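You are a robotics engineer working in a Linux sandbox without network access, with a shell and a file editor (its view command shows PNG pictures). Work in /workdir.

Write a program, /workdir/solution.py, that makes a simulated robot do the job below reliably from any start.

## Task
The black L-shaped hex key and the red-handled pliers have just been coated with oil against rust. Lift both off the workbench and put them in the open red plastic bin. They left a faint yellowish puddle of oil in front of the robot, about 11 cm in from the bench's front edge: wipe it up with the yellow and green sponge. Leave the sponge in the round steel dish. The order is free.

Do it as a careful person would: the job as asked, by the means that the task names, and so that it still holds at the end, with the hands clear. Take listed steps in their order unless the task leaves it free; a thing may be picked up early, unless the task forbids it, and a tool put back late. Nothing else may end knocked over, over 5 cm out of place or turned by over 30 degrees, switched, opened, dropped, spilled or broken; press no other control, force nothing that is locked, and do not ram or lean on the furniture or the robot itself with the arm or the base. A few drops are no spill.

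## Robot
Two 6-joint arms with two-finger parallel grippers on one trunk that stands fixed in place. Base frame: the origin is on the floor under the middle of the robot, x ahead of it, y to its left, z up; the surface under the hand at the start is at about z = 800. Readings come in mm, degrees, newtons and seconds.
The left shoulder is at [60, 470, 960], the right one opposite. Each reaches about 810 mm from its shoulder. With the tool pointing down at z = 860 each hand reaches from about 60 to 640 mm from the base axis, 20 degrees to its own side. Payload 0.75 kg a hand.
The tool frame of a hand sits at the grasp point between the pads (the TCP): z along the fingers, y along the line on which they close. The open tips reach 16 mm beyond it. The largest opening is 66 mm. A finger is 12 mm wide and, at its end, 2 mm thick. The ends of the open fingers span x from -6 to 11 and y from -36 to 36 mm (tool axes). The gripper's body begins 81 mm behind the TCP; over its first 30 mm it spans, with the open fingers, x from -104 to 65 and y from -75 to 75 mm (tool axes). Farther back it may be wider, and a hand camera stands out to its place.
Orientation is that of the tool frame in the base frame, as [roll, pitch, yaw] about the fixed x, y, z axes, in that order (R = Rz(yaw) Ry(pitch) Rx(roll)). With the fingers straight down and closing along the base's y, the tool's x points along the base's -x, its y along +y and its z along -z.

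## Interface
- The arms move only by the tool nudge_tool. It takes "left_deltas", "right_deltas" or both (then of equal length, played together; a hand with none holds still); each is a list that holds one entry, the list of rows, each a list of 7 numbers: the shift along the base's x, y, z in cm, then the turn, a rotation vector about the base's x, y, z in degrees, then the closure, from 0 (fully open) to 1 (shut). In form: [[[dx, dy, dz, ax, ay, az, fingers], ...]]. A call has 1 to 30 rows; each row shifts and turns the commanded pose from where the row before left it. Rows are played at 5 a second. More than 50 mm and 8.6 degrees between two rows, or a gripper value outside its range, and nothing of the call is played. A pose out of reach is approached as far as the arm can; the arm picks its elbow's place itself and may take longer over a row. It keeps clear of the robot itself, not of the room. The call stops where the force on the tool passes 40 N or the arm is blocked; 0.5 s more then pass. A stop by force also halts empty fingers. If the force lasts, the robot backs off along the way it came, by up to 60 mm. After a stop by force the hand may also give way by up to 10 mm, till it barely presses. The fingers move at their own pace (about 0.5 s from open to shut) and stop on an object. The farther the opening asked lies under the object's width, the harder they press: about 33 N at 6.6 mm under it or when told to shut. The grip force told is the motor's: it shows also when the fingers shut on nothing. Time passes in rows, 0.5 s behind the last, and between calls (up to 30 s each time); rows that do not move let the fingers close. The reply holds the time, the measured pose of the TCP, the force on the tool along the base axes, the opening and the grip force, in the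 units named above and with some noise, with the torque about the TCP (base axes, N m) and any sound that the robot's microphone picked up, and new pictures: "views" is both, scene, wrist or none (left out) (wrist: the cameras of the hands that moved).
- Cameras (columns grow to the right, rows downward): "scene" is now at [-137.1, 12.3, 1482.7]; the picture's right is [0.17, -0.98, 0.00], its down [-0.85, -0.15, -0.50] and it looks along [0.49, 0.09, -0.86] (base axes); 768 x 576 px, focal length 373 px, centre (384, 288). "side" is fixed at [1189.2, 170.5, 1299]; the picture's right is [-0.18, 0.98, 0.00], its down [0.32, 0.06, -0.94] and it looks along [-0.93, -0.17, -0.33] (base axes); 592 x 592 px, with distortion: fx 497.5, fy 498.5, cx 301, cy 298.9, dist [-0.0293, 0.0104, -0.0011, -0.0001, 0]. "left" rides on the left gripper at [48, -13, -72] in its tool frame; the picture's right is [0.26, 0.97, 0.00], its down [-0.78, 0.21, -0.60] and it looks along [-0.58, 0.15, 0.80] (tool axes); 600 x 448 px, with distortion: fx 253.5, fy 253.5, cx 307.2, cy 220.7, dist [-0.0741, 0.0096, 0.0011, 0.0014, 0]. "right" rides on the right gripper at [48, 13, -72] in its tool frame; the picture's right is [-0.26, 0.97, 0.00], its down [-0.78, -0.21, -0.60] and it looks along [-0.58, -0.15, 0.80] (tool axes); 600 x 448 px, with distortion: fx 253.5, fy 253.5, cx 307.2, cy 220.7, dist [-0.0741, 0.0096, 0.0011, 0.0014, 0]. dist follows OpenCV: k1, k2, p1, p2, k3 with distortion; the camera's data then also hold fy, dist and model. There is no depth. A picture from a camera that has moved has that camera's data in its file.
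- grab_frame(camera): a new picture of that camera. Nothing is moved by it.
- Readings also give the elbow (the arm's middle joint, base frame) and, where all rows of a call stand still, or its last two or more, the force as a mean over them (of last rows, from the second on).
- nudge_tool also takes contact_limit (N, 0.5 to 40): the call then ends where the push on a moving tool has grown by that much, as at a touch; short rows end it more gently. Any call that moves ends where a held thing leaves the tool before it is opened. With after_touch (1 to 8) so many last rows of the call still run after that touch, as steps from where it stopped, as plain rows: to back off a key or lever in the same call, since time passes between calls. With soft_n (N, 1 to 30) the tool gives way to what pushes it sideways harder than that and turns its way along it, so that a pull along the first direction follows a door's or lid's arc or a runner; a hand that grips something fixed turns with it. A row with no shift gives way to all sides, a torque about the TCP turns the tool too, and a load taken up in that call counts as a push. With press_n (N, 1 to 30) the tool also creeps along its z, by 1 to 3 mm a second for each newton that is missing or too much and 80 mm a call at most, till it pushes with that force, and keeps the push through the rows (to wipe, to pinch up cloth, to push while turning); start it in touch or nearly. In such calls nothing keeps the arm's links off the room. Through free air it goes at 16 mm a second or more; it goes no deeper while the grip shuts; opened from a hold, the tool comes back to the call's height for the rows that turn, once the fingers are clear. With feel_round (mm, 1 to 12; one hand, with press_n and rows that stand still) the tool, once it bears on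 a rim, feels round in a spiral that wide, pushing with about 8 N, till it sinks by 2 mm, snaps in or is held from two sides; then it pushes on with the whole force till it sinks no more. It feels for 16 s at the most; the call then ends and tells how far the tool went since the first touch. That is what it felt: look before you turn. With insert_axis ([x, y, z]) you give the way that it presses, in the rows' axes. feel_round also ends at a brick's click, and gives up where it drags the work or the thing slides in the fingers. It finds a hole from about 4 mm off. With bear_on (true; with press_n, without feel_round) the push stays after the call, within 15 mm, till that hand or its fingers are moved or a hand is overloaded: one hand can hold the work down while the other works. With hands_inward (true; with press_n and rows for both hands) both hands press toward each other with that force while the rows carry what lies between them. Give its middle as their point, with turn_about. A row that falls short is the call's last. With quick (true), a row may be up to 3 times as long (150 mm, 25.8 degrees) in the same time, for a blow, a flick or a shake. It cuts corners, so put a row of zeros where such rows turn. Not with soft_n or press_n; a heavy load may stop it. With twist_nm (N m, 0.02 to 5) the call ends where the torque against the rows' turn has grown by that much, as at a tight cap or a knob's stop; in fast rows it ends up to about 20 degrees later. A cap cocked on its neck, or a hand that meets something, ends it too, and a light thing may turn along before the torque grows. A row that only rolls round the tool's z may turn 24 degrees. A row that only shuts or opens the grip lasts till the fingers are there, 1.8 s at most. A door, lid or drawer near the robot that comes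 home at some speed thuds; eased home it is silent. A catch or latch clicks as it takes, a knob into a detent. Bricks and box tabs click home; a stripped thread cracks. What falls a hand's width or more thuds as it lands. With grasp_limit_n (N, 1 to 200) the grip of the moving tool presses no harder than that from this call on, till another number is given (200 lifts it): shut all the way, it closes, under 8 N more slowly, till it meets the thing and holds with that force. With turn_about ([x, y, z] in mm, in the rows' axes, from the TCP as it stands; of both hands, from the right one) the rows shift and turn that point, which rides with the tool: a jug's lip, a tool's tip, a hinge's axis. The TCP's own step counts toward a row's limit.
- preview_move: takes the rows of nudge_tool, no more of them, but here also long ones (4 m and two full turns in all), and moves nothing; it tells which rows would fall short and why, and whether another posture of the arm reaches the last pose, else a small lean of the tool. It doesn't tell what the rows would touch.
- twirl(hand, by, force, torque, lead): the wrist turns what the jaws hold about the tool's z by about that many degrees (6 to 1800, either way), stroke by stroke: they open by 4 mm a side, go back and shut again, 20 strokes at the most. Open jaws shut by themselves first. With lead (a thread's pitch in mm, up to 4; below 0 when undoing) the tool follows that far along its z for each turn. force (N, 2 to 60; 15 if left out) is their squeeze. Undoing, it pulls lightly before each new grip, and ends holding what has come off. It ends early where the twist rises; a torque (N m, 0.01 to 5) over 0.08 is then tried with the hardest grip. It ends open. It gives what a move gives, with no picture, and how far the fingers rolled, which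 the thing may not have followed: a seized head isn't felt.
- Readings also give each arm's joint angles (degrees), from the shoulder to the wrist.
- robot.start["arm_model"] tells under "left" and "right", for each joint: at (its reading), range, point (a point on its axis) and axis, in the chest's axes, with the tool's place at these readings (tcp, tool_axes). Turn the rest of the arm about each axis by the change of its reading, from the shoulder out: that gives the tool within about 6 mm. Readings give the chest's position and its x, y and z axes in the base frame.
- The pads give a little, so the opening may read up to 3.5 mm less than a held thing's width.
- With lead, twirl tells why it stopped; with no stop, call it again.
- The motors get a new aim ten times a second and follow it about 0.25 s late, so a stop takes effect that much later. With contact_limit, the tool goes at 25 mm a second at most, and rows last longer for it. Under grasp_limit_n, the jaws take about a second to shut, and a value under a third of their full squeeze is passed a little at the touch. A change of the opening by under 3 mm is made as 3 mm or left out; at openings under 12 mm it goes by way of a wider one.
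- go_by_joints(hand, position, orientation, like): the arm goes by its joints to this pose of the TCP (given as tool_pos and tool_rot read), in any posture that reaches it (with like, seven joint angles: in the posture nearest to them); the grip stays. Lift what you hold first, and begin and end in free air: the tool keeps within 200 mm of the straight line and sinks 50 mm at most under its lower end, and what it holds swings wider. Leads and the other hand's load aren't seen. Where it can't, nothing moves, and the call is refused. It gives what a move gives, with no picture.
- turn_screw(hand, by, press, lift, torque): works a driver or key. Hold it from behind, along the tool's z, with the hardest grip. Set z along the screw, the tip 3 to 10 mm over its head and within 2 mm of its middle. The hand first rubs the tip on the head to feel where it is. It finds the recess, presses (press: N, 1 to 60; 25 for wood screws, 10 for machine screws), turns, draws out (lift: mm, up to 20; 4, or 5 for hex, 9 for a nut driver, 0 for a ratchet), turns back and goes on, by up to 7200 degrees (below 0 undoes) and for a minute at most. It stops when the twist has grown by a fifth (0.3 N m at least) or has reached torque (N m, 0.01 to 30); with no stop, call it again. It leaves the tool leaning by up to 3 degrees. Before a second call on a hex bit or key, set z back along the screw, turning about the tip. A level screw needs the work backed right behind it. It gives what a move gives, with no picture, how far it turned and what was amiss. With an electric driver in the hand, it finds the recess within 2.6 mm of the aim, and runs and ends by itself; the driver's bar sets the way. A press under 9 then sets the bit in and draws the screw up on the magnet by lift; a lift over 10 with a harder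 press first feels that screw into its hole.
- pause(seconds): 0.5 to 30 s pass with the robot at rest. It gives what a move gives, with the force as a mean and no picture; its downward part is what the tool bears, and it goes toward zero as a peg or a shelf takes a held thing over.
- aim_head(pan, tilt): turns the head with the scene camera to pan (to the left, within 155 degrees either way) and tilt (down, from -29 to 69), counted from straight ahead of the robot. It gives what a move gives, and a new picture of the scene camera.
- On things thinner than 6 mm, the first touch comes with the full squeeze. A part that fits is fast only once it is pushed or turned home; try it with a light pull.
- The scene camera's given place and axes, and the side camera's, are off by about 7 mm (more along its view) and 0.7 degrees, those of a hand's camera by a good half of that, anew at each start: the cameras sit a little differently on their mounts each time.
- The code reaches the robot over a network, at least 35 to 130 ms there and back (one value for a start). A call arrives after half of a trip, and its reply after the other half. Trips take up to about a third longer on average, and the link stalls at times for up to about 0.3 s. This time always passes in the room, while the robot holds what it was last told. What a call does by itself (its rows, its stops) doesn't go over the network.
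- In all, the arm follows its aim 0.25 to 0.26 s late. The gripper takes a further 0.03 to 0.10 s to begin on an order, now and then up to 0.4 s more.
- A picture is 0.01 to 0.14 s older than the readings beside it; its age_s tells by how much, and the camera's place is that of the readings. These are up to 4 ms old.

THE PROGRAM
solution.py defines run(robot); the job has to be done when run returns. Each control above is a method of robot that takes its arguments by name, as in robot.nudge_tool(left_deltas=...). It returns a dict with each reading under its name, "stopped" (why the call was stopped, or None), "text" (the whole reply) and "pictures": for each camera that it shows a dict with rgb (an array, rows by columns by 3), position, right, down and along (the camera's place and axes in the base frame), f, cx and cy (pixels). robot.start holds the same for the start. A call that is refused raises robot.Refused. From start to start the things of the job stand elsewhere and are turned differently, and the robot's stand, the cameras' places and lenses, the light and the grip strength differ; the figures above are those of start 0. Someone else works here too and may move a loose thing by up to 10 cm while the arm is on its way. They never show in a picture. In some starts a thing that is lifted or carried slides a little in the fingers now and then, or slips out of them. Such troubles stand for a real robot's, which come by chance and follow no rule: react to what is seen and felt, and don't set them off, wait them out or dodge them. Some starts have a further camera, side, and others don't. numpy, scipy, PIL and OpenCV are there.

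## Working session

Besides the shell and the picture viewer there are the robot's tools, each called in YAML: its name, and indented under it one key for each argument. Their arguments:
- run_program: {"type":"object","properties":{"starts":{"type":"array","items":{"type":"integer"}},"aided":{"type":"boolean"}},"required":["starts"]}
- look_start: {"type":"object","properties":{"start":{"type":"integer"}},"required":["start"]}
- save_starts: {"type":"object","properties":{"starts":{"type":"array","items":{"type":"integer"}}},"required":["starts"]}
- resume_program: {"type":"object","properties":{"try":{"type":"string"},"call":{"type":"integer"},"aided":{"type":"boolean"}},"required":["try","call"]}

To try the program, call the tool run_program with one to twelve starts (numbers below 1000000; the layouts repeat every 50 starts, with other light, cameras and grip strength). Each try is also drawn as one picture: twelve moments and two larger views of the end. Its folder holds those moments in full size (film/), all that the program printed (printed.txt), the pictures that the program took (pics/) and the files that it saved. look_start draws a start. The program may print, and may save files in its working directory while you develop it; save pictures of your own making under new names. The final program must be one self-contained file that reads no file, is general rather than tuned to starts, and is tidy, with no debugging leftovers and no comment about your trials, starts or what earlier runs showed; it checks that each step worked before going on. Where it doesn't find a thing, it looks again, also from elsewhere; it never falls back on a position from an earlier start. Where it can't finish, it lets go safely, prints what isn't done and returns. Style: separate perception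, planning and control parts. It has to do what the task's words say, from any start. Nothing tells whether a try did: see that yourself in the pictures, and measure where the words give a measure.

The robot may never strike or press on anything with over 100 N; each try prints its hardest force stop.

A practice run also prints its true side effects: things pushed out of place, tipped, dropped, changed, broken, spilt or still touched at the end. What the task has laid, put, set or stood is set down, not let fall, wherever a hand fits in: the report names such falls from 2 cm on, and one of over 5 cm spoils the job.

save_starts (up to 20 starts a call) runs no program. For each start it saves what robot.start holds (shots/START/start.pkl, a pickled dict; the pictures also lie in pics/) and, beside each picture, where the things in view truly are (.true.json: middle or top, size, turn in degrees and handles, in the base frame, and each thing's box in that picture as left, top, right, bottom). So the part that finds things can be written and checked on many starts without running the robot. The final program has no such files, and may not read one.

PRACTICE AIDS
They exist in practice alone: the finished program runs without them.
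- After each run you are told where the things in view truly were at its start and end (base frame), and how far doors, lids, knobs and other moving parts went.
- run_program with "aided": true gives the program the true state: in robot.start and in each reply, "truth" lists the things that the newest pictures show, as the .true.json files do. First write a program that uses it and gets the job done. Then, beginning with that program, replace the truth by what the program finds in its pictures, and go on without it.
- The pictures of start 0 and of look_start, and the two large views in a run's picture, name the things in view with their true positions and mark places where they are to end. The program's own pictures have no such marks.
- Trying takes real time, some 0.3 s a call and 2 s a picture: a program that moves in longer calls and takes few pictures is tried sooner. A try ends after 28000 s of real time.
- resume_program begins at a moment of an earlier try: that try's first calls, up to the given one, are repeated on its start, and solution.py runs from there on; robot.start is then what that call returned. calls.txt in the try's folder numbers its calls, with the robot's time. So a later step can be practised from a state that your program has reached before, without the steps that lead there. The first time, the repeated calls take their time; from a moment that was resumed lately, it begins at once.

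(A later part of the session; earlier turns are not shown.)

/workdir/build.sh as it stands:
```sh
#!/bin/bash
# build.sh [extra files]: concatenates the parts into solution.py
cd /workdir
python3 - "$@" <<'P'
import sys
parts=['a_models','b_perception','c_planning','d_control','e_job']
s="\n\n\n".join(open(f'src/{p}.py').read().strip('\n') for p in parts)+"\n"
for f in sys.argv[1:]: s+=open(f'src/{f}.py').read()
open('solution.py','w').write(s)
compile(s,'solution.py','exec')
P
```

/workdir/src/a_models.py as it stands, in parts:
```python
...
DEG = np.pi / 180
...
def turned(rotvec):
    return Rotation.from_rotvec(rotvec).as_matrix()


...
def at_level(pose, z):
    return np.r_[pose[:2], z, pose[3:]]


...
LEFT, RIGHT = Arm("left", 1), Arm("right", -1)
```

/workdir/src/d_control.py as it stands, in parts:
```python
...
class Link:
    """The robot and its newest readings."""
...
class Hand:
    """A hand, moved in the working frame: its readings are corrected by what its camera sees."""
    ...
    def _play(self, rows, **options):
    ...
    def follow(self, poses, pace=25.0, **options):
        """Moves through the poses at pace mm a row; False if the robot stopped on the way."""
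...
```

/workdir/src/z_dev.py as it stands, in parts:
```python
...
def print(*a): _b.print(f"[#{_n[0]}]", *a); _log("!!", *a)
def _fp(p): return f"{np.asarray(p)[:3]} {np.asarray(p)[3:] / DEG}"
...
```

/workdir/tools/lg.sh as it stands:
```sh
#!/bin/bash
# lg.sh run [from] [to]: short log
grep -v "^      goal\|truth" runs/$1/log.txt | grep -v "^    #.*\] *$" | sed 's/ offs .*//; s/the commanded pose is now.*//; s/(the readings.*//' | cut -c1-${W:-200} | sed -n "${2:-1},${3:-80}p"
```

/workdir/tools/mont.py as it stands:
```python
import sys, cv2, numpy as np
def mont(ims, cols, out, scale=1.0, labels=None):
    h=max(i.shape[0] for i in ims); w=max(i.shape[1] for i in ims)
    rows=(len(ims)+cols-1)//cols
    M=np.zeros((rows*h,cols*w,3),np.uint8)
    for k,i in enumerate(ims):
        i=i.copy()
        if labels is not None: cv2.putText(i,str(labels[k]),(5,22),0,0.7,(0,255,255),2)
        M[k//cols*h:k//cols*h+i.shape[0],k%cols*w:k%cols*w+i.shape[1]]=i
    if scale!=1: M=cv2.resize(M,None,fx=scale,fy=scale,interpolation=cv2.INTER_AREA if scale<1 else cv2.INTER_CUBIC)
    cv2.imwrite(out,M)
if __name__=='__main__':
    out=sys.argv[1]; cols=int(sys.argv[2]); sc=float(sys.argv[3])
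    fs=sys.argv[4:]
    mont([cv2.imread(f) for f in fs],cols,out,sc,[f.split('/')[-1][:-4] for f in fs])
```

View /workdir/view/a.png

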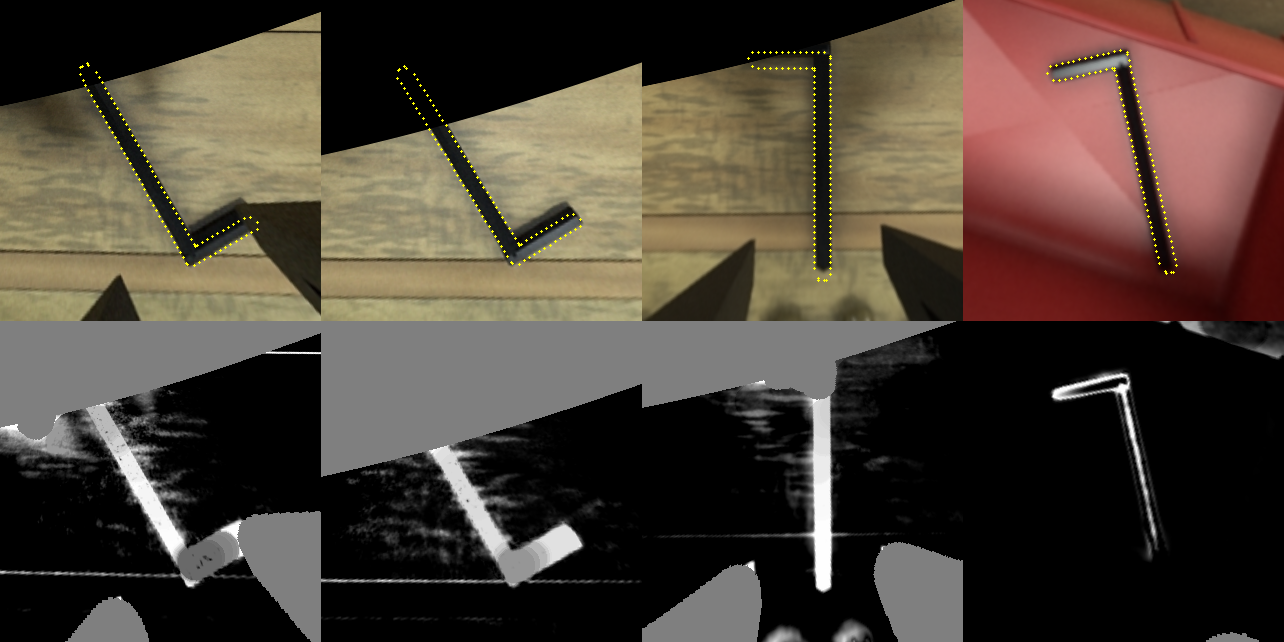

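```bash
cd /workdir && grep -n "truth" runs/006_start3/log.txt | sed 's/; s dish.*//' | awk '{k=$0; sub(/^[0-9]+: */,"",k); if(k!=p) print $0; p=k}' | cut -c1-190; echo; sed -n '/PUT right pliers/,/in bin pliers/p' runs/006_start3/log.txt | grep -v truth | sed 's/ offs .*//; s/the commanded pose is now.*//;s/stopped in row/row/; s/the force on the tool changed.*//' | cut -c1-170 | tail -42; tools/lg.sh 006_start3 91 130
```

```text
5:      truth ex key [547. -36. 805.] y121.0 t0; ts bin [372.  80. 862.] y1.0 t0; pliers [ 451. -138.  808.] y0.0 t1; sponge [ 400. -342.  816.] yNone tNone
157:      truth ex key [ 372.   37. 1024.] y-1.0 t38; ts bin [372.  80. 862.] y1.0 t0; pliers [ 451. -138.  808.] y0.0 t1; sponge [ 400. -342.  816.] yNone tNone
177:      truth ex key [367.  59. 809.] y5.0 t0; ts bin [372.  81. 862.] y1.0 t0; pliers [ 451. -138.  808.] y0.0 t1; sponge [ 400. -342.  816.] yNone tNone
239:      truth ex key [367.  59. 809.] y5.0 t0; ts bin [372.  81. 862.] y1.0 t0; pliers [372.  66. 977.] y90.0 t24; sponge [ 400. -342.  816.] yNone tNone
257:      truth ex key [367.  59. 809.] y5.0 t0; ts bin [372.  81. 862.] y1.0 t0; pliers [375.  66. 933.] y90.0 t21; sponge [ 400. -342.  816.] yNone tNone
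277:      truth ex key [367.  59. 809.] y5.0 t0; ts bin [372.  81. 862.] y1.0 t0; pliers [377.  70. 817.] y88.0 t14; sponge [ 400. -342.  816.] yNone tNone
316:      truth ex key [367.  59. 809.] y5.0 t0; ts bin [372.  81. 862.] y1.0 t0; pliers [377.  70. 817.] y88.0 t14; sponge [ 474. -141.  904.] yNone tNone
350:      truth ex key [391.  33. 809.] y10.0 t0; ts bin [394.  55. 862.] y5.0 t0; pliers [399.  45. 817.] y93.0 t13; sponge [ 542. -309.  906.] yNone tNone
366:      truth ex key [391.  33. 809.] y10.0 t0; ts bin [394.  55. 862.] y5.0 t0; pliers [399.  45. 817.] y93.0 t13; sponge [ 522. -306.  838.] yNone tNone

    #102 t194 right 24 rows [-42.3  82.3  -3.3]  -> w 47.9 g 32.8 F [7.2, 9.8, 4.8]  
      goal [375.1  71.  986.3] [-89.4  24.1  -2.6] err [ 1.5 -0.9 -7.7] [ 0.1 -1.1  1.6]
  survey #103 moved=False 
    #104 t195 right 1 rows [0. 0. 0.] {'views': 'wrist'} -> w 47.9 g 32.8 F [8.9, 11.7, 5.1]  
  look right ok=True shift [8.6 1.9 3.8] twist [-1.2 -1.3  0. ] pose [373.3  71.5 978.9] [-90.1  23.6  -1.3]
    #105 t197 right 4 rows [  2.1   0.  -29.6]  -> w 47.9 g 33.0 F [-8.9, -12.6, -3.1]  
      goal [375.1  71.  948.9] [-89.4  21.   -0.5] err [-1.7 -1.1  7.1] [-0.3  0.7 -0.3]
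    #106 t199 right 7 rows [  1.9   1.5 -50. ] {'contact_limit': 15} -> w 47.9 g 33.0 F [3.7, 4.9, 5.0]  
      goal [375.1  71.  905.7] [-89.4  20.    0.2] err [-0.3 -0.2  4.4] [ 0.2  0.5 -0.5]
    #107 t200 right 3 rows [  0.4   0.3 -22.7] {'contact_limit': 15} -> w 47.9 g 32.7 F [-4.8, -6.7, -4.8] STOP row 2 (right hand): 
      goal [375.1  71.  887.3] [-89.4  20.    0.2] err [-1.1 -1.5 12.7] [ 0.1 -0.4  0.1]
    #108 t202 right 3 rows [  1.    1.4 -16.8] {'contact_limit': 15} -> w 47.9 g 33.1 F [-4.0, -4.8, -0.7] STOP row 2 (right hand): 
      goal [375.1  71.  883.3] [-89.4  20.    0.2] err [-1.5 -1.1 22.2] [ 0.1 -0.4  0.3]
!! Looking again: the right hand met something on its way down.
PUT right pliers cost 18.1 [375.1  71.  847.1] [270.6  20.    0.2]
    #109 t203 right 3 rows [-0.3 -0.4 49.6]  -> w 47.9 g 33.2 F [-7.1, -9.4, -10.5]  
      goal [373.6  69.9 955.3] [-89.2  21.2  -0.6] err [  1.3   1.4 -18. ] [-0.  -1.3  1. ]
    #110 t204 right 1 rows [ 0.1 -0.4  1.9]  -> w 47.9 g 33.5 F [19.7, 30.1, 1.0]  
      goal [375.1  71.  939.3] [-89.4  20.3   0. ] err [ 0.8  0.9 -5.5] [-0.3 -0.2  0.3]
  survey #111 moved=False 
    #112 t205 right 1 rows [0. 0. 0.] {'views': 'wrist'} -> w 47.9 g 32.8 F [15.5, 23.9, -0.7]  
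  look right ok=True shift [9.3 0.6 4.5] twist [-0.9 -1.4  0. ] pose [376.7  70.5 935.1] [-89.6  20.4   0.2]
    #113 t207 right 4 rows [ -1.6   0.6 -29.9]  -> w 47.9 g 33.1 F [20.6, 29.0, -0.5]  
      goal [375.1  71.  905.1] [-89.4  20.    0.2] err [-0.3 -2.7  1. ] [-0.1 -0.1 -0. ]
    #114 t208 right 3 rows [  0.3   2.7 -20.4] {'contact_limit': 15} -> w 47.9 g 33.1 F [11.4, 16.5, 1.2]  
      goal [375.1  71.  885.7] [-89.4  20.    0.2] err [ 0.3  1.7 14.9] [ 0.1  1.  -0.7]
    #115 t210 right 3 rows [ -0.1  -1.4 -16.9] {'contact_limit': 15} -> w 47.9 g 33.3 F [5.6, 8.7, 3.9]  
      goal [375.1  71.  883.5] [-89.4  20.    0.2] err [-1.1  1.9 10.8] [-0.   1.2 -0.7]
    #116 t211 right 2 rows [  1.3  -1.6 -13.1] {'contact_limit': 15} -> w 47.9 g 32.9 F [-3.9, -3.0, 1.7]  
      goal [375.1  71.  881. ] [-89.4  20.    0.2] err [-0.4 -0.   4. ] [ 0.4  0.6 -0.1]
    #117 t212 right 2 rows [ 0.4  0.2 -7.9] {'contact_limit': 15} -> w 47.9 g 32.7 F [3.5, 6.4, -1.3] STOP row 2 (right hand): 
      goal [375.1  71.  877.1] [-89.4  20.    0.2] err [-1.5 -1.9 -3.4] [ 0.4 -0.6  0.6]
    #118 t214 right 6 rows [  1.3   1.8 -28.6] {'contact_limit': 10} -> w 47.9 g 32.8 F [-3.1, -5.5, 1.4]  
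      goal [375.1  71.  845.1] [-89.4  20.    0.2] err [ 1.8  0.  12.1] [-0.3  0.4 -0.7]
    #119 t216 right 4 rows [0. 0. 0.]  -> w 57.9 g 0.0 F [-3.6, -5.5, 1.0]  
    #120 t218 right 6 rows [ -0.5  -0.7 118.5]  -> w 57.9 g 0.1 F [-0.8, -2.1, -8.9]  
      goal [376.8  71.  976. ] [-89.6  23.2  -2.3] err [  1.7   1.7 -30.3] [-0.5 -2.1  1.4]
    #121 t219 right 2 rows [-0.5 -0.6 29.9]  -> w 57.9 g 0.1 F [-0.6, -0.9, -8.8]  
      goal [378.5  72.7 976. ] [-90.1  23.7  -2.7] err [0.1 1.  0.4] [ 0.3 -0.2  0.1]
    #122 t220 right 1 rows [0. 0. 0.] {'views': 'wrist'} -> w 57.9 g 0.2 F [3.9, 4.9, -6.5]  
  look right ok=True shift [8.6 3.6 2.7] twist [-1.6 -1.5 -0.1] pose [377.8  77.2 975.3] [-89.7  22.9  -2.8]
  in bin pliers True pliers(377.8,91.8,87.5,1 m0.82 v1.00)
    #136 t244 right 5 rows [0. 0. 0.]  -> w 37.4 g 8.4 F [-0.8, -0.2, 1.1] STOP stopped in row 2 (right hand): the held thing left the tool; 
WIPE right cost 3.7 [ 479. -139.  813.] [90.  8. -0.] [[[479.0, -139.0], [315.0, -139.0]], [[479.0, -111.0], [315.0, -111.0]]]
  survey #140 moved=False 
  look right ok=True shift [11.5 -2.2  1.5] twist [-0.7 -1.8  0.2] pose [ 485.4 -138.5  902.9] [89.4  8.6 -2.8]
PUT right sponge cost 0.0 [ 549.8 -305.6  827. ] [105.    7.7   2.1]
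  survey #154 moved=True bin(403.6,57.6,274.8,1 m1.00 v1.00) dish(549.8,-305.6,4.4,1 m0.74 v1.00)
!! Looking again: something on the bench has moved.
PUT right sponge cost 0.0 [ 549.8 -305.6  827. ] [105.    7.7   2.1]
  survey #156 moved=False 
  look right ok=True shift [13.1 -7.6  2.9] twist [-0.9 -0.9  0.2] pose [ 553.7 -312.4  903.4] [105.    8.2   2.1]
  look right ok=True shift [11.1 -4.9  3.8] twist [-2.5 -1.3 -0.1] pose [ 547.2 -303.1  928. ] [104.5   5.5   4.4]
  track sponge(550.4,-304.9,105.0,1 m1.00 v1.00) -> sponge(529.2,-300.9,106.8,1 m0.57 v1.00)
  survey #168 moved=True bin(403.6,57.6,274.8,1 m1.00 v1.00) sponge(543.2,-309.4,110.5,1 m0.59 v1.00) dish(549.8,-305.6,4.4,1 m0.74 v1.00)
  oil left 0 mm2; film max 0.001 mean -0.008 of 0.095
!! Done.
```

```bash
cd /workdir && for s in 2 4 10 11; do echo == $s; grep -n "TAKE .* pliers\|PUT .* pliers" runs/006_start$s/log.txt | tail -2; awk '/PUT .* pliers/{b=""} {b=b"\n"$0} /in bin pliers/{print b; exit}' runs/006_start$s/log.txt | grep -v "survey\|look" | tail -12 | grep -B3 "4 rows \[0. 0. 0.\]" | cut -c1-170; done; echo; tools/lg.sh 006_start10 1 24 | cut -c1-170
```

```text
== 2
238:PUT left pliers cost 10.1 [354.3 283.8 840.2] [72.4  9.5 -3. ]
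246:PUT left pliers cost 10.1 [357.6 292.6 840.2] [251.6  -9.5   3.2]
      goal [357.6 292.6 866.6] [-108.4   -9.5    3.2] err [ 0.1  0.2 -0.5] [ 0.2 -0.   0. ]
    #117 t226 left 6 rows [ -0.1  -0.2 -28. ] {'contact_limit': 10} -> w 47.1 g 25.1 F [3.4, -0.1, 9.2]  
      goal [357.6 292.6 838.2] [-108.4   -9.5    3.2] err [-0.1 -0.1  0.7] [-0.4 -0.2 -0.2]
    #118 t228 left 4 rows [0. 0. 0.]  -> w 58.2 g 0.0 F [-0.5, 1.8, 8.1]  
== 4
220:PUT left pliers cost 10.7 [390.  194.5 834. ] [268.8   0.    0. ]
227:PUT left pliers cost 10.7 [390.  194.5 834. ] [268.8   0.    0. ]
      goal [390.  194.5 859. ] [-91.2   0.    0. ] err [ 0.7 -0.1  0.2] [ 0.3 -0.1 -0.3]
    #105 t225 left 6 rows [ -0.7   0.1 -27.2] {'contact_limit': 10} -> w 47.1 g 32.8 F [-2.5, 4.0, -1.8] STOP stopped in row 6 (left hand): the force on the tool changed 
      goal [390.  194.5 832. ] [-91.2   0.    0. ] err [-1.3  0.5 12.9] [ 0.2 -0.  -0.1]
    #106 t226 left 4 rows [0. 0. 0.]  -> w 58.1 g 0.0 F [-3.7, 4.2, -1.4]  
== 10
204:TAKE left pliers at (-14, 0) turn 180 lean -8 roll 0 open 66 cost 10.6 [292.1 -27.4 800.7] [315.1  -5.6  -5.7]
231:PUT left pliers cost 9.9 [308.7 148.6 834. ] [-8.7  0.   0. ]
      goal [308.7 148.6 859. ] [-8.7  0.   0. ] err [-1.  -0.4 -0.5] [-0.3 -0.1  0.2]
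    #112 t191 left 6 rows [  0.9   0.4 -26.5] {'contact_limit': 10} -> w 47.7 g 31.8 F [0.2, -0.7, 9.2]  
      goal [308.7 148.6 832. ] [-8.7  0.   0. ] err [1.1 0.4 2.3] [ 0.1  0.  -0.1]
    #113 t194 left 4 rows [0. 0. 0.]  -> w 57.6 g 0.2 F [-1.5, 1.6, -1.5]  
== 11
140:TAKE left pliers at (-14, 0) turn 0 lean 0 roll 0 open 66 cost 10.7 [332.6  -8.4 800. ] [-60.1   0.    0. ]
173:PUT left pliers cost 10.7 [329.5 243.5 834. ] [267.   0.   0.]
      goal [329.5 243.5 859. ] [-93.   0.   0.] err [-0.8 -0.4 -0.2] [ 0.1 -0.1  0.1]
    #90 t153 left 6 rows [  0.7   0.4 -26.8] {'contact_limit': 10} -> w 47.4 g 24.4 F [2.1, -2.7, -0.1] STOP stopped in row 6 (left hand): the force on the tool changed b
      goal [329.5 243.5 832. ] [-93.   0.   0.] err [-0.8 -1.1 11.9] [-0.1 -0.3  0.2]
    #91 t155 left 4 rows [0. 0. 0.]  -> w 58.2 g 0.0 F [0.2, -0.1, -0.7]  

  survey #4 moved=True bin(314.7,147.7,-8.7,1 m0.87 v1.00) sponge(318.0,-192.4,153.5,1 m0.79 v1.00) dish(477.3,-229.8,0.4,1 m0.80 v1.00) pliers(372.8,-80.0,196.3,1 m0.75 
TAKE left hex key at (42, 0) turn 0 lean -16 roll 0 open 38 cost 8.0 [528.5  95.7 801.4] [335.   -6.8 -14.5]
  survey #7 moved=False 
  look left ok=True shift [ 4.5  8.5 -2.4] twist [0.2 0.8 2.9] pose [528.3 109.8 954.8] [-22.1  -5.5 -14.4]
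  track hex key(490.4,113.4,335.0,-1 m0.67 v0.79) -> hex key(492.7,112.6,334.9,-1 m0.70 v0.78)
  look left ok=True shift [ 4.3  8.8 -2.3] twist [0.2 0.6 2.8] pose [530.2  93.1 853.3] [-25.   -7.2 -15.1]
  track hex key(492.7,112.6,334.9,-1 m0.70 v0.78) -> hex key(489.6,113.8,334.9,-1 m0.66 v0.96)
    #12 t25 left 2 rows [-0.3  0.4 -9.4] {'contact_limit': 15} -> w 38.1 g 0.0 F [-7.4, 6.1, -1.9] STOP stopped in row 2 (left hand): the force on the tool changed by as 
    #13 t26 left 4 rows [  2.   -1.2 -19.7] {'contact_limit': 10} -> w 38.1 g 0.1 F [6.1, -6.3, 0.3] STOP stopped in row 4 (left hand): the force on the tool changed by a
!! Looking again: the left hand met something on its way down.
TAKE left hex key at (42, 0) turn 0 lean -16 roll 0 open 38 cost 8.0 [527.6  96.  801.4] [334.9  -6.8 -14.5]
  survey #18 moved=False 
  look left ok=True shift [ 4.9  8.2 -2.3] twist [0.2 0.8 2.9] pose [528.2  95.2 905.5] [-25.1  -7.  -14.4]
  track hex key(489.6,113.8,334.9,-1 m0.66 v0.96) -> hex key(489.4,114.1,334.8,-1 m0.76 v0.81)
  look left ok=True shift [ 4.7  8.1 -2. ] twist [0.3 0.8 3. ] pose [528.   95.4 867.6] [-25.   -8.  -15.9]
  track hex key(489.4,114.1,334.8,-1 m0.76 v0.81) -> hex key(488.6,113.8,335.0,-1 m0.74 v0.93)
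    #22 t39 left 4 rows [ -1.    0.3 -30.3] {'contact_limit': 15} -> w 38.1 g 0.2 F [6.7, -4.5, 0.6] STOP stopped in row 4 (left hand): the force on the tool changed by a
    #23 t40 left 3 rows [  0.5  -2.  -16.6] {'contact_limit': 15} -> w 38.1 g 0.0 F [-4.8, 4.5, -0.3] STOP stopped in row 1 (left hand): the force on the tool changed by 
!! Looking again: the left hand met something on its way down.
TAKE left hex key at (58, 0) turn 0 lean -16 roll 0 open 38 cost 5.3 [541.1  89.3 801.4] [335.   -6.8 -14.5]
  survey #26 moved=False 
  look left ok=True shift [ 4.8  8.9 -2.4] twist [0.2 0.9 2.9] pose [541.4  88.3 928.6] [-25.3  -8.6 -16.5]
  track hex key(488.6,113.8,335.0,-1 m0.74 v0.93) -> hex key(490.8,113.3,335.0,-1 m0.68 v0.62)
  look left ok=True shift [ 4.4  8.3 -2.2] twist [0.2 0.5 3. ] pose [544.7  87.  848.4] [-25.   -6.4 -14.8]
```

```bash
cd /workdir && sed -n '/^WIPE/,$p' runs/006_start3/log.txt | grep -v "truth\|survey" | sed 's/ offs .*//; s/the commanded pose is now.*//;s/stopped in row/row/; s/the force on the tool changed.*//' | cut -c1-150 | sed -n '8,62p'; for s in 2 4 10 11; do echo == $s; grep truth runs/006_start$s/log.txt | grep -o "pliers \[[^;]*" | uniq | tail -4 | tr '\n' '|'; echo; done
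```

```text
    #142 t252 right 4 rows [ -5.6  -0.4 -30. ]  -> w 37.2 g 7.0 F [3.3, 2.8, 6.6]  
      goal [ 479.  -139.   872.9] [90.  8. -0.] err [1.3 2.7 4.1] [-0.1  0.1 -0.5]
    #143 t254 right 3 rows [ -1.2  -2.7 -23.4] {'contact_limit': 15} -> w 37.2 g 7.2 F [3.0, 1.9, 5.0]  
      goal [ 479.  -139.   853.6] [90.  8. -0.] err [-2.   1.2 -0.7] [ 0.1 -0.1  0. ]
    #144 t255 right 2 rows [ 2.  -1.2 -9. ] {'contact_limit': 15} -> w 37.2 g 7.3 F [3.4, 2.9, 6.7]  
      goal [ 479. -139.  844.] [90.  8. -0.] err [ 0.6 -0.2  0.9] [ 0.2  0.  -0. ]
    #145 t256 right 1 rows [-0.6  0.2 -6.9] {'contact_limit': 15} -> w 37.2 g 7.0 F [4.4, 3.3, 6.8]  
      goal [ 479. -139.  838.] [90.  8. -0.] err [ 0.9  0.1 -0.9] [ 0.1  0.  -0.1]
    #146 t258 right 6 rows [ -0.9  -0.1 -26.1] {'contact_limit': 10} -> w 37.3 g 7.8 F [1.8, 2.0, 8.2]  
      goal [ 479. -139.  811.] [90.  8. -0.] err [ 0.2 -0.4  3. ] [-0.2  0.2  0. ]
    #147 t263 right 23 rows [-0.2  0.4 -0. ] {'press_n': 4, 'insert_axis': [0, 0, -1]} -> w 37.8 g 9.2 F [-22.1, -10.9, 9.6]  
      goal [ 479. -139.  814.] [90.  8. -0.] err [-9.4  6.3 -6.8] [0.4 0.5 0.4]
    #148 t268 right 24 rows [ 9.3 21.8 -0. ] {'press_n': 4, 'insert_axis': [0, 0, -1]} -> w 37.8 g 9.2 F [-23.0, -12.0, 8.4]  
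      goal [ 479.  -111.   807.1] [90.  8. -0.] err [-0.1  0.7 -1.9] [ 0.1 -0.1  0.2]
    #149 t274 right 23 rows [-0.  -0.7  0. ] {'press_n': 4, 'insert_axis': [0, 0, -1]} -> w 37.5 g 8.7 F [-19.9, -11.2, 7.4]  
      goal [ 479.  -111.   805.3] [90.  8. -0.] err [ 1.4  0.5 -0. ] [ 0.6  0.1 -0.5]
    #150 t279 right 24 rows [ -1.2 -28.5  -0. ] {'press_n': 4, 'insert_axis': [0, 0, -1]} -> w 37.5 g 8.2 F [-20.9, -10.2, 8.2]  
      goal [ 479.  -139.   805.3] [90.  8. -0.] err [ 1.1 -0.1  0.1] [-0.   0.   0.1]
PUT right sponge cost 0.0 [ 549.8 -305.6  827. ] [105.    7.7   2.1]
    #151 t281 right 5 rows [ 0.   0.  99.7]  -> w 37.4 g 8.8 F [-1.9, -0.6, -9.7]  
      goal [ 480.1 -139.1  905. ] [90.   8.   0.1] err [  0.4 -10.7 -34.6] [-1.4 -2.5  2.4]
    #152 t282 right 2 rows [ 0.   0.  34.6]  -> w 37.4 g 8.5 F [-1.6, -0.9, -9.0]  
      goal [ 480.5 -149.8  905. ] [88.6  5.6  2.5] err [ 2.5  1.9 -2.9] [ 0.2 -0.   0.1]
    #153 t284 right 8 rows [  65.6 -158.4  -13. ]  -> w 37.4 g 7.9 F [-12.0, -3.3, -5.2]  
      goal [ 549.8 -305.6  889. ] [105.    7.7   2.1] err [-0.1  2.3 17.9] [-0.4  2.  -0.6]
!! Looking again: something on the bench has moved.
PUT right sponge cost 0.0 [ 549.8 -305.6  827. ] [105.    7.7   2.1]
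    #155 t286 right 1 rows [  0.3  -1.7 -16.1]  -> w 37.4 g 7.7 F [-12.8, -4.9, 0.4]  
      goal [ 549.8 -305.6  890.9] [105.    7.7   2.1] err [ 1.7 -1.7 11.3] [ 0.   0.8 -0.6]
    #157 t287 right 1 rows [0. 0. 0.] {'views': 'wrist'} -> w 37.4 g 8.2 F [-10.9, -3.9, 0.8]  
  look right ok=True shift [13.1 -7.6  2.9] twist [-0.9 -0.9  0.2] pose [ 553.7 -312.4  903.4] [105.    8.2   2.1]
    #158 t288 right 4 rows [ -3.9   7.  -30. ]  -> w 37.4 g 8.6 F [4.4, 0.8, 6.6]  
      goal [ 549.8 -305.6  873.4] [105.    7.7   2.1] err [ 1.  -1.2  4.2] [ 0.4 -0.2 -0.5]
    #159 t290 right 2 rows [ -0.9   1.2 -15.3] {'contact_limit': 15} -> w 37.4 g 8.0 F [5.5, 1.5, 6.6]  
      goal [ 549.8 -305.6  862.2] [105.    7.7   2.1] err [ 0.6  0.6 -1.2] [-0.3 -0.   0.1]
    #160 t291 right 2 rows [-0.7 -0.6 -8. ] {'contact_limit': 15} -> w 37.4 g 8.0 F [4.9, 1.7, 6.3]  
      goal [ 549.8 -305.6  853.1] [105.    7.7   2.1] err [-0.6  0.6  0.8] [ 0.   0.1 -0. ]
    #161 t293 right 6 rows [  0.6  -0.5 -28.9] {'contact_limit': 10} -> w 37.5 g 8.8 F [0.3, -0.3, 6.6]  
      goal [ 549.8 -305.6  825. ] [105.    7.7   2.1] err [0.5 0.7 0.3] [ 0.   0.2 -0.2]
    #162 t295 right 4 rows [0. 0. 0.]  -> w 65.5 g 0.1 F [6.1, 1.8, 0.4]  
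    #163 t296 right 6 rows [  0.    0.  101.8]  -> w 65.5 g 0.1 F [-1.4, 0.5, -8.8]  
      goal [ 549.9 -304.9  926. ] [105.1   7.9   1.9] err [ -2.   -0.8 -26. ] [-0.1 -0.8  3. ]
    #164 t298 right 2 rows [ 0.  0. 26.]  -> w 65.5 g 0.1 F [-0.8, -0.8, -9.4]  
      goal [ 547.9 -305.8  926. ] [105.    7.1   4.9] err [1.2 0.3 0.1] [-0.1  0.  -0. ]
    #165 t298 right 1 rows [0. 0. 0.] {'views': 'wrist'} -> w 65.5 g 0.1 F [1.3, 0.5, -8.4]  
  look right ok=True shift [11.1 -4.9  3.8] twist [-2.5 -1.3 -0.1] pose [ 547.2 -303.1  928. ] [104.5   5.5   4.4]
  track sponge(550.4,-304.9,105.0,1 m1.00 v1.00) -> sponge(529.2,-300.9,106.8,1 m0.57 v1.00)
    #166 t300 right 3 rows [ 0.  0. 58.]  -> w 65.5 g 0.1 F [-10.5, -3.2, -8.7]  
      goal [ 547.2 -303.1  986. ] [104.5   5.5   4.4] err [3.6 0.9 6. ] [-0.   0.2 -0.8]
    #167 t303 right 12 rows [-282.2  -78.3   87.6]  -> w 65.5 g 0.1 F [11.7, 4.5, 7.3]  
      goal [ 265. -380. 1080.] [25.  0.  0.] err [ 2.3  2.6 16.2] [ 0.7 -2.5 -0.1]
  oil left 0 mm2; film max 0.001 mean -0.008 of 0.095
!! Done.
== 2
pliers [424. -84. 808.] y86.0 t1|pliers [ 352.  286. 1013.] y69.0 t28|pliers [355. 290. 817.] y71.0 t10|
== 4
pliers [312.  -2. 808.] y-46.0 t1|pliers [374. 208. 963.] y-91.0 t3|pliers [371. 208. 812.] y-90.0 t1|pliers [373. 212. 812.] y-89.0 t1|
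== 10
pliers [294. -31. 856.] y134.0 t9|pliers [292. -31. 808.] y134.0 t1|pliers [305. 152. 972.] y170.0 t13|pliers [308. 156. 818.] y172.0 t7|
== 11
pliers [332. -23. 882.] y-61.0 t3|pliers [325. -25. 808.] y-62.0 t1|pliers [325. 233. 962.] y-93.0 t7|pliers [324. 235. 821.] y-93.0 t1|
```

```bash
cd /workdir && sed -n '197,203p' runs/006_start2/calls.txt | cut -c1-200 && cat > src/z_sponge.py <<'E'


def run(robot):
    link = Link(robot); h = Hand(link, RIGHT)
    h.shift = np.array([12.9, 9.9, -0.7]); h.twist = turned(np.array([4.2, 2.1, -1.8]) * DEG)
    def show(tag):
        r = link.reply
        _b.print(tag, _fp(h.pose), "w", r["right_width"], "g", r["right_gripper_force"], "F", r["right_ft_force"], (r["stopped"] or "")[:60])
    def truth():
        r = robot.grab_frame(camera="right")
        _b.print("   ", [(t["centre"], t.get("tilt")) for t in r["truth"] if t["name"] == "sponge"])
    for o in (45, 35, 25, 15, 0, 22):
        h.opening = o
        h._play(np.zeros((6, 6))); show(f"open {o}")
        truth()
    p = h.pose
    h.follow([at_level(p, 880)], 10); show("lift"); truth()
    a, b = np.r_[472, -108.6, 813, 135 * DEG, 0, 0], np.r_[368, -213, 813, 135 * DEG, 0, 0]
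    h.follow([at_level(a, 870)], 25); show("over")
    for z in (845, 830, 820, 814, 810, 806):
        h.follow([at_level(a, z)], 8); show(f"down {z}")
    truth()
    for k in range(2):
        for goal in (b, a):
            start = h.pose
            for f in (0.25, 0.5, 0.75, 1):
                way = (goal - start)[:2] / 4
                h._play(np.tile(np.r_[way / 30, 0, 0, 0, 0], (3, 1))); show(f"rub {k} {f}")
    truth()
    h.follow([at_level(h.pose, 900)], 10); show("lift"); truth()
E
./build.sh z_dev z_sponge
```

```text
197 367.4 s nudge_tool
198 368.3 s nudge_tool
199 370.1 s nudge_tool
200 372.0 s nudge_tool
201 373.0 s nudge_tool
202 374.7 s nudge_tool
203 379.3 s nudge_tool
```

resume_program:
  try: "006_start2"
  call: 199
  aided: true

```text
start 2: the program ran to its end; ended at 418 s after 41 calls; force stops 0; side effects: sponge is still touched; picture: runs/007_start2/film.png
truly, at the start (base frame, mm): hex key middle [522.0, 24.0, 805.0], turned -90.0 degrees; parts bin middle [342.0, 278.0, 862.0], turned -19.0 degrees; pliers middle [424.0, -84.0, 808.0], turned 86.0 degrees; sponge middle [362.0, -264.0, 816.0]; steel parts dish middle [551.0, -304.0, 821.0], turned 179.0 degrees; new pump inlet nut middle [611.0, -107.0, 937.0], turned to -0.0 degrees (shut 0.0, open 360.0)
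truly, at the end (base frame, mm): hex key middle [367.0, 306.0, 809.0], turned -78.0 degrees; parts bin middle [342.0, 278.0, 862.0], turned -18.0 degrees; pliers middle [355.0, 290.0, 817.0], turned 71.0 degrees; sponge middle [443.0, -130.0, 865.0]; steel parts dish middle [551.0, -304.0, 821.0], turned 179.0 degrees; new pump inlet nut middle [611.0, -107.0, 937.0], turned to -0.0 degrees (shut 0.0, open 360.0); socket middle [619.0, 22.0, 813.0], turned -55.0 degrees; new pump middle [700.0, -100.0, 876.0], turned 110.0 degrees; socket middle [615.0, 58.0, 813.0], turned -75.0 degrees; socket middle [619.0, 94.0, 813.0], turned -95.0 degrees; socket middle [615.0, 130.0, 813.0], turned -115.0 degrees; right washer wheel middle [635.0, 437.0, 953.0], turned to 0.0 degrees (shut 0.0, open 360.0); funnel middle [820.0, -330.0, 862.0], turned -60.0 degrees
truly, parts that move: new pump inlet nut turns from 0 (shut) to 360 (open) degrees: -0 at the start, -0 to -0 on the way, -0 at the end; right washer wheel turns from 0 (shut) to 360 (open) degrees: 0 at the start, 0 to 0 on the way, 0 at the end; oil filler neck slides from 0 (shut) to 0 (open) mm: -0 at the start, -0 to -0 on the way, -0 at the end; fuel tank slides from 0 (shut) to 0 (open) mm: -0 at the start, -0 to -0 on the way, -0 at the end; engine switch turns from 0 (shut) to 90 (open) degrees: 0 at the start, 0 to 0 on the way, 0 at the end; new pump soap barb slides from 0 (shut) to 0 (open) mm: 0 at the start, 0 to 0 on the way, 0 at the end
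264.0, 817.0], None)]
open 22 [ 378.9 -256.9  814.8] [36.9 -0.1 -0.7] w 24.6 g 12.4 F [0.1, 1.1, 2.6] 
    [([363.0, -264.0, 817.0], None)]
lift [ 375.2 -259.1  868.9] [36.8 -0.9  0.6] w 25.3 g 8.9 F [-0.8, -0.7, -7.9] 
    [([359.0, -265.0, 866.0], None)]
over [ 475.9 -110.   878.3] [134.2   1.    2.5] w 23.7 g 10.5 F [-16.6, -16.8, -3.2] 
down 845 [ 472.8 -105.1  849. ] [135.4   0.3  -0.3] w 23.7 g 11.0 F [3.1, 2.9, 5.7] 
down 830 [ 470.5 -107.7  830.5] [135.6   0.2  -0.3] w 23.7 g 10.5 F [3.6, 4.4, 5.7] 
down 820 [ 469.8 -109.9  819.4] [135.   -0.4   0.5] w 23.9 g 11.2 F [-14.3, -13.1, 4.3] 
down 814 [ 472.  -108.7  816. ] [134.9  -0.2   0.1] w 24.2 g 11.8 F [-15.0, -12.7, 5.8] 
down 810 [ 475.  -105.5  814. ] [134.9   0.6  -0.7] w 24.4 g 12.3 F [1.6, 2.2, 10.9] 
down 806 [ 474.  -106.9  810.1] [134.6   0.6  -0.4] w 24.6 g 13.2 F [-3.4, -2.1, 11.6] 
    [([455.0, -117.0, 816.0], None)]
rub 0 0.25 [ 451.  -128.6  808.4] [135.1   1.1  -0.9] w 24.8 g 13.7 F [16.7, 16.9, 10.2] 
rub 0 0.5 [ 425.7 -154.1  808.7] [135.1   1.2  -1. ] w 24.8 g 14.1 F [15.7, 16.1, 11.3] 
rub 0 0.75 [ 399.5 -180.   808.8] [135.1   1.3  -1.1] w 24.8 g 14.5 F [15.3, 14.3, 10.9] 
rub 0 1 [ 373.8 -206.8  808.9] [135.    1.3  -1.2] w 25.1 g 14.3 F [14.0, 14.6, 11.7] 
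rub 0 0.25 [ 387.5 -195.8  807.1] [134.8  -0.4   0.4] w 25.5 g 15.1 F [-17.7, -14.6, 17.4] 
rub 0 0.5 [ 413.5 -171.8  807.6] [134.4  -0.4   0.4] w 25.3 g 15.5 F [-17.3, -16.4, 15.5] 
rub 0 0.75 [ 439.2 -147.   807.8] [134.2  -0.4   0.2] w 25.3 g 14.6 F [-18.4, -18.7, 15.3] 
rub 0 1 [ 464.6 -122.   807.9] [134.3  -0.4   0.2] w 25.1 g 14.6 F [-18.7, -18.3, 14.0] 
rub 1 0.25 [ 448.2 -135.6  808.1] [134.7   1.   -0.9] w 25.1 g 13.5 F [17.9, 15.8, 10.6] 
rub 1 0.5 [ 424.4 -156.7  808.4] [134.7   1.2  -1. ] w 25.1 g 14.1 F [16.9, 14.9, 11.1] 
rub 1 0.75 [ 401.  -178.5  808.7] [134.8   1.3  -1.1] w 25.1 g 14.0 F [17.1, 14.0, 12.7] 
rub 1 1 [ 376.3 -201.4  809.1] [134.8   1.3  -1.1] w 25.1 g 13.7 F [15.0, 13.6, 11.5] 
rub 1 0.25 [ 389.1 -190.3  807.2] [134.6  -0.4   0.4] w 25.3 g 15.0 F [-15.9, -15.8, 16.5] 
rub 1 0.5 [ 413.9 -167.2  807.6] [134.4  -0.4   0.3] w 25.3 g 14.8 F [-17.9, -16.0, 16.5] 
rub 1 0.75 [ 439.1 -143.5  807.9] [134.3  -0.4   0.3] w 25.3 g 14.4 F [-17.2, -16.8, 14.9] 
rub 1 1 [ 463.2 -120.8  808.1] [134.2  -0.3   0.3] w 25.1 g 14.6 F [-18.5, -18.5, 13.6] 
    [([442.0, -132.0, 816.0], None)]
lift [ 461.1 -121.1  867.5] [134.6  -2.1   2.4] w 23.7 g 11.0 F [-0.8, -2.4, -8.3] 
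    [([443.0, -130.0, 865.0], None)]
```

```bash
cd /workdir && head -13 runs/007_start2/printed.txt; ls runs/007_start2/pics | grep png | tail -11 | tr '\n' ' '; python3 tools/mont.py view/a.png 3 0.7 $(ls runs/007_start2/pics/*right.png | tail -10 | sed -n '1p;5p;7p;8p;9p;10p')
```

```text
open 45 [ 378.3 -257.3  813.2] [36.8  0.  -0.5] w 44.9 g 5.1 F [1.9, 1.4, 0.8] stopped in row 2 (right hand): the held thing left the tool;
    [([362.0, -265.0, 816.0], None)]
open 35 [ 378.7 -257.5  813.4] [36.9 -0.1 -0.6] w 29.7 g 10.4 F [1.8, 1.7, 2.9] stopped in row 2 (right hand): the held thing left the tool;
    [([363.0, -265.0, 816.0], None)]
open 25 [ 378.3 -257.6  813.9] [36.9 -0.1 -0.6] w 26.9 g 11.1 F [-5.5, -3.3, 1.0] 
    [([363.0, -265.0, 817.0], None)]
open 15 [ 378.9 -257.4  814.3] [36.9 -0.2 -0.8] w 19.1 g 18.7 F [2.1, 1.5, 3.9] 
    [([363.0, -265.0, 817.0], None)]
open 0 [ 379.  -257.   814.6] [36.8 -0.2 -0.8] w 18.6 g 19.7 F [-0.8, -1.2, 3.1] 
    [([363.0, -264.0, 817.0], None)]
open 22 [ 378.9 -256.9  814.8] [36.9 -0.1 -0.7] w 24.6 g 12.4 F [0.1, 1.1, 2.6] 
    [([363.0, -264.0, 817.0], None)]
lift [ 375.2 -259.1  868.9] [36.8 -0.9  0.6] w 25.3 g 8.9 F [-0.8, -0.7, -7.9] 
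239_right.png 241_right.png 243_right.png 245_right.png 247_right.png 249_right.png 251_right.png 260_right.png 278_right.png 280_right.png 
```

View /workdir/view/a.png

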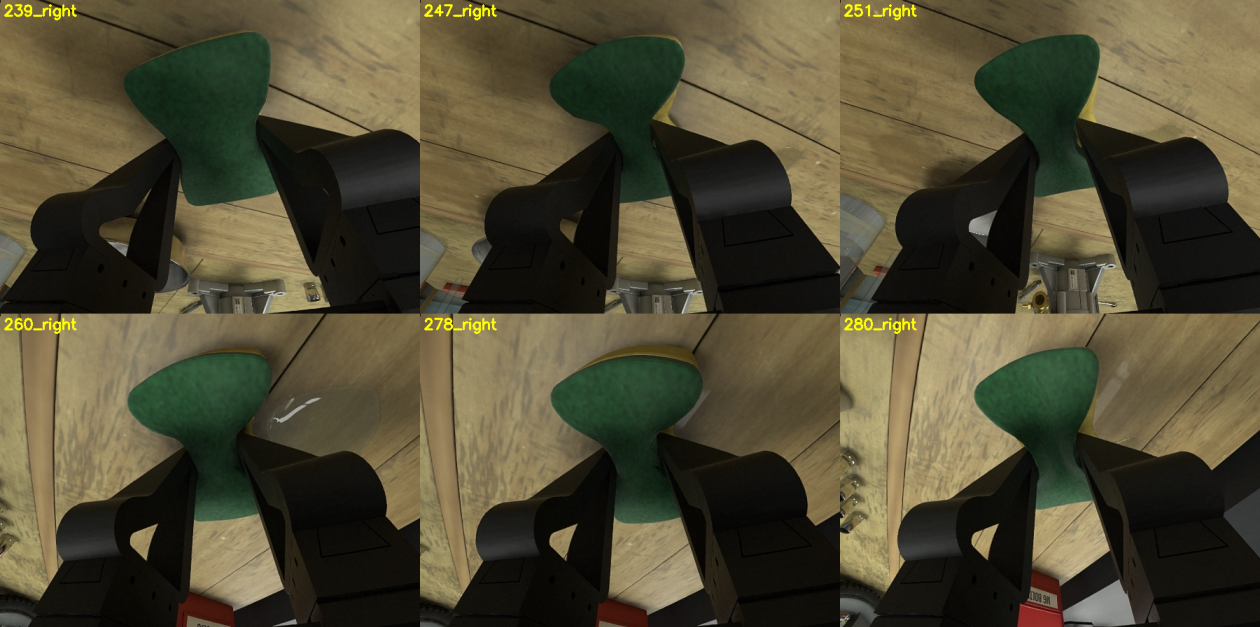

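```bash
cd /workdir && cat > src/z_sponge.py <<'E'


def run(robot):
    link = Link(robot); h = Hand(link, RIGHT)
    h.shift = np.array([12.9, 9.9, -0.7]); h.twist = turned(np.array([4.2, 2.1, -1.8]) * DEG)
    def show(tag):
        r = link.reply
        _b.print(tag, _fp(h.pose), "w", r["right_width"], "g", r["right_gripper_force"], "F", r["right_ft_force"], (r["stopped"] or "")[:60])
    h.opening = 22
    for _ in range(2):
        h._play(np.zeros((5, 6))); show("shut")
    h.follow([at_level(h.pose, 890)], 10); show("lift")
    c = np.array([402.5, -143.7]); d = np.array([1, 1]) / 2 ** .5
    P = lambda xy, z: np.r_[xy, z, 135 * DEG, 0, 0]
    def peek(k):
        h.follow([at_level(h.pose, 900), P((478, -100), 875)], 25); h.follow([P((478, -100), 850)], 10)
        cv2.imwrite(f"w{k}.png", robot.grab_frame(camera="right")["pictures"]["right"]["rgb"][..., ::-1])
        cv2.imwrite(f"h{k}.png", robot.grab_frame(camera="scene")["pictures"]["scene"]["rgb"][..., ::-1])
    peek(0)
    for k, n in enumerate((1, 1, 2, 4, 8), 1):
        h.follow([P(c + 70 * d, 850)], 25)
        for z in (830, 815, 806):
            h.follow([P(c + 70 * d, z)], 8)
        rows = []
        for i in range(n):
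            rows += [np.r_[(-1) ** i * -d * 1.4, 0, 0, 0, 0]] * 10
        h._play(np.array(rows)); show(f"rub {k}")
        peek(k)
E
./build.sh z_dev z_sponge
```

```text
(no output)
```

resume_program:
  try: "006_start2"
  call: 199

```text
start 2: the program ran to its end; ended at 458 s after 55 calls; force stops 0; side effects: sponge is still touched; picture: runs/008_start2/film.png
truly, at the start (base frame, mm): hex key middle [522.0, 24.0, 805.0], turned -90.0 degrees; parts bin middle [342.0, 278.0, 862.0], turned -19.0 degrees; pliers middle [424.0, -84.0, 808.0], turned 86.0 degrees; sponge middle [362.0, -264.0, 816.0]; steel parts dish middle [551.0, -304.0, 821.0], turned 179.0 degrees; new pump inlet nut middle [611.0, -107.0, 937.0], turned to -0.0 degrees (shut 0.0, open 360.0)
truly, at the end (base frame, mm): hex key middle [367.0, 306.0, 809.0], turned -78.0 degrees; parts bin middle [342.0, 278.0, 862.0], turned -18.0 degrees; pliers middle [355.0, 290.0, 817.0], turned 71.0 degrees; sponge middle [463.0, -108.0, 853.0]; steel parts dish middle [551.0, -304.0, 821.0], turned 179.0 degrees; new pump inlet nut middle [611.0, -107.0, 937.0], turned to -0.0 degrees (shut 0.0, open 360.0); socket middle [619.0, 22.0, 813.0], turned -55.0 degrees; socket middle [615.0, 58.0, 813.0], turned -75.0 degrees; new pump middle [700.0, -100.0, 876.0], turned 110.0 degrees; socket middle [619.0, 94.0, 813.0], turned -95.0 degrees; socket middle [615.0, 130.0, 813.0], turned -115.0 degrees; right washer wheel middle [635.0, 437.0, 953.0], turned to 0.0 degrees (shut 0.0, open 360.0); funnel middle [820.0, -330.0, 862.0], turned -60.0 degrees; extension bar middle [875.0, -144.0, 807.0], turned -90.0 degrees
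truly, parts that move: new pump inlet nut turns from 0 (shut) to 360 (open) degrees: -0 at the start, -0 to -0 on the way, -0 at the end; right washer wheel turns from 0 (shut) to 360 (open) degrees: 0 at the start, 0 to 0 on the way, 0 at the end
shut [ 377.9 -257.4  813.7] [36.8  0.2 -0.4] w 24.4 g 12.9 F [-3.7, -0.9, 7.4] 
shut [ 378.  -257.3  813.8] [36.8  0.2 -0.4] w 24.4 g 12.3 F [-3.0, -2.1, 7.1] 
lift [ 373.2 -261.1  873.6] [37.  -1.3  1.4] w 23.9 g 10.1 F [-1.3, -0.4, -8.5] 
rub 1 [ 356.9 -189.2  815.9] [134.7   1.1  -0.6] w 24.4 g 11.8 F [11.3, 11.1, 1.3] 
rub 2 [ 356.2 -190.   815.8] [135.    0.8  -0.7] w 24.4 g 12.4 F [11.2, 11.9, 0.1] 
rub 3 [450.  -93.3 815.4] [135.    0.6  -0.9] w 24.4 g 11.7 F [-15.9, -16.0, 4.2] 
rub 4 [450.4 -94.4 816.3] [134.7   0.5  -0.9] w 24.4 g 11.9 F [-15.4, -16.5, 3.3] 
rub 5 [451.4 -92.2 819.9] [134.6   1.   -1. ] w 24.2 g 11.4 F [-15.2, -15.0, 0.6]
```

```bash
cd /workdir && python3 tools/mont.py view/a.png 3 0.8 runs/008_start2/w{0,1,2,3,4,5}.png; grep -A1 "^    #" runs/008_start2/log.txt | grep -v "^--" | sed -n '13,34p' | cut -c1-150
```

```text
    #8 t385 right 2 rows [  0.3  -0.1 -15.3]  -> w 23.9 g 11.3 F [12.9, 12.4, -0.3]  
      goal [452.  -94.2 815. ] [135.   0.   0.] err [0.3 1.1 7.3] [-0.3  0.5 -0.8]
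    #9 t386 right 3 rows [ -0.1  -0.9 -16.3]  -> w 24.2 g 11.2 F [-5.5, -3.6, 6.3]  
      goal [452.  -94.2 806. ] [135.   0.   0.] err [ 1.   1.6 14.2] [-0.4  1.  -0.8]
    #10 t388 right 10 rows [-99. -99.   0.]  -> w 24.4 g 11.8 F [11.3, 11.1, 1.3]  
    #11 t391 right 11 rows [121.3  89.5  59. ]  -> w 23.9 g 11.2 F [-17.5, -16.1, -3.4]  
      goal [ 478. -100.  875.] [135.   0.   0.] err [-5.  -2.4 -1. ] [-0.1  0.1  0.1]
    #12 t392 right 3 rows [  5.    2.4 -24. ]  -> w 23.9 g 10.7 F [-17.0, -15.6, 0.3]  
      goal [ 478. -100.  850.] [135.   0.   0.] err [-1.  -0.2  0.3] [ 0.  -0.2  0.4]
    #13 t394 right 2 rows [-25.1   5.9  -0.3]  -> w 23.9 g 11.1 F [18.1, 19.1, -2.6]  
      goal [452.  -94.2 850. ] [135.   0.   0.] err [  1.7  -2.  -17.1] [ 0.1 -1.1  1. ]
    #14 t394 right 1 rows [-2.   1.7 -2.9]  -> w 23.9 g 10.3 F [18.4, 18.2, -2.9]  
      goal [452.  -94.2 830. ] [135.   0.   0.] err [-0.1 -0.5  0.1] [ 0.  -0.3  0. ]
    #15 t396 right 2 rows [  0.1   0.4 -15.1]  -> w 23.9 g 10.9 F [12.7, 11.9, 0.1]  
      goal [452.  -94.2 815. ] [135.   0.   0.] err [0.9 1.1 8.4] [ 0.   0.6 -0.7]
    #16 t397 right 3 rows [ -0.7  -0.9 -17.4]  -> w 24.2 g 11.7 F [0.1, -1.6, 5.9]  
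      goal [452.  -94.2 806. ] [135.   0.   0.] err [ 1.7  1.7 14.7] [ 0.   1.  -1.1]
    #17 t399 right 10 rows [-99. -99.   0.]  -> w 24.4 g 12.4 F [11.2, 11.9, 0.1]  
    #18 t402 right 11 rows [122.   90.2  59.2]  -> w 23.9 g 10.2 F [-17.1, -16.3, -2.4]  
      goal [ 478. -100.  875.] [135.   0.   0.] err [-4.8 -1.1 -0.8] [-0.3  0.3 -0. ]
    #19 t404 right 3 rows [  4.8   1.2 -24.3]  -> w 23.9 g 11.2 F [-5.2, -5.5, 2.8]  
      goal [ 478. -100.  850.] [135.   0.   0.] err [1.4 0.6 2.5] [-0.2  0.1 -0.1]
```

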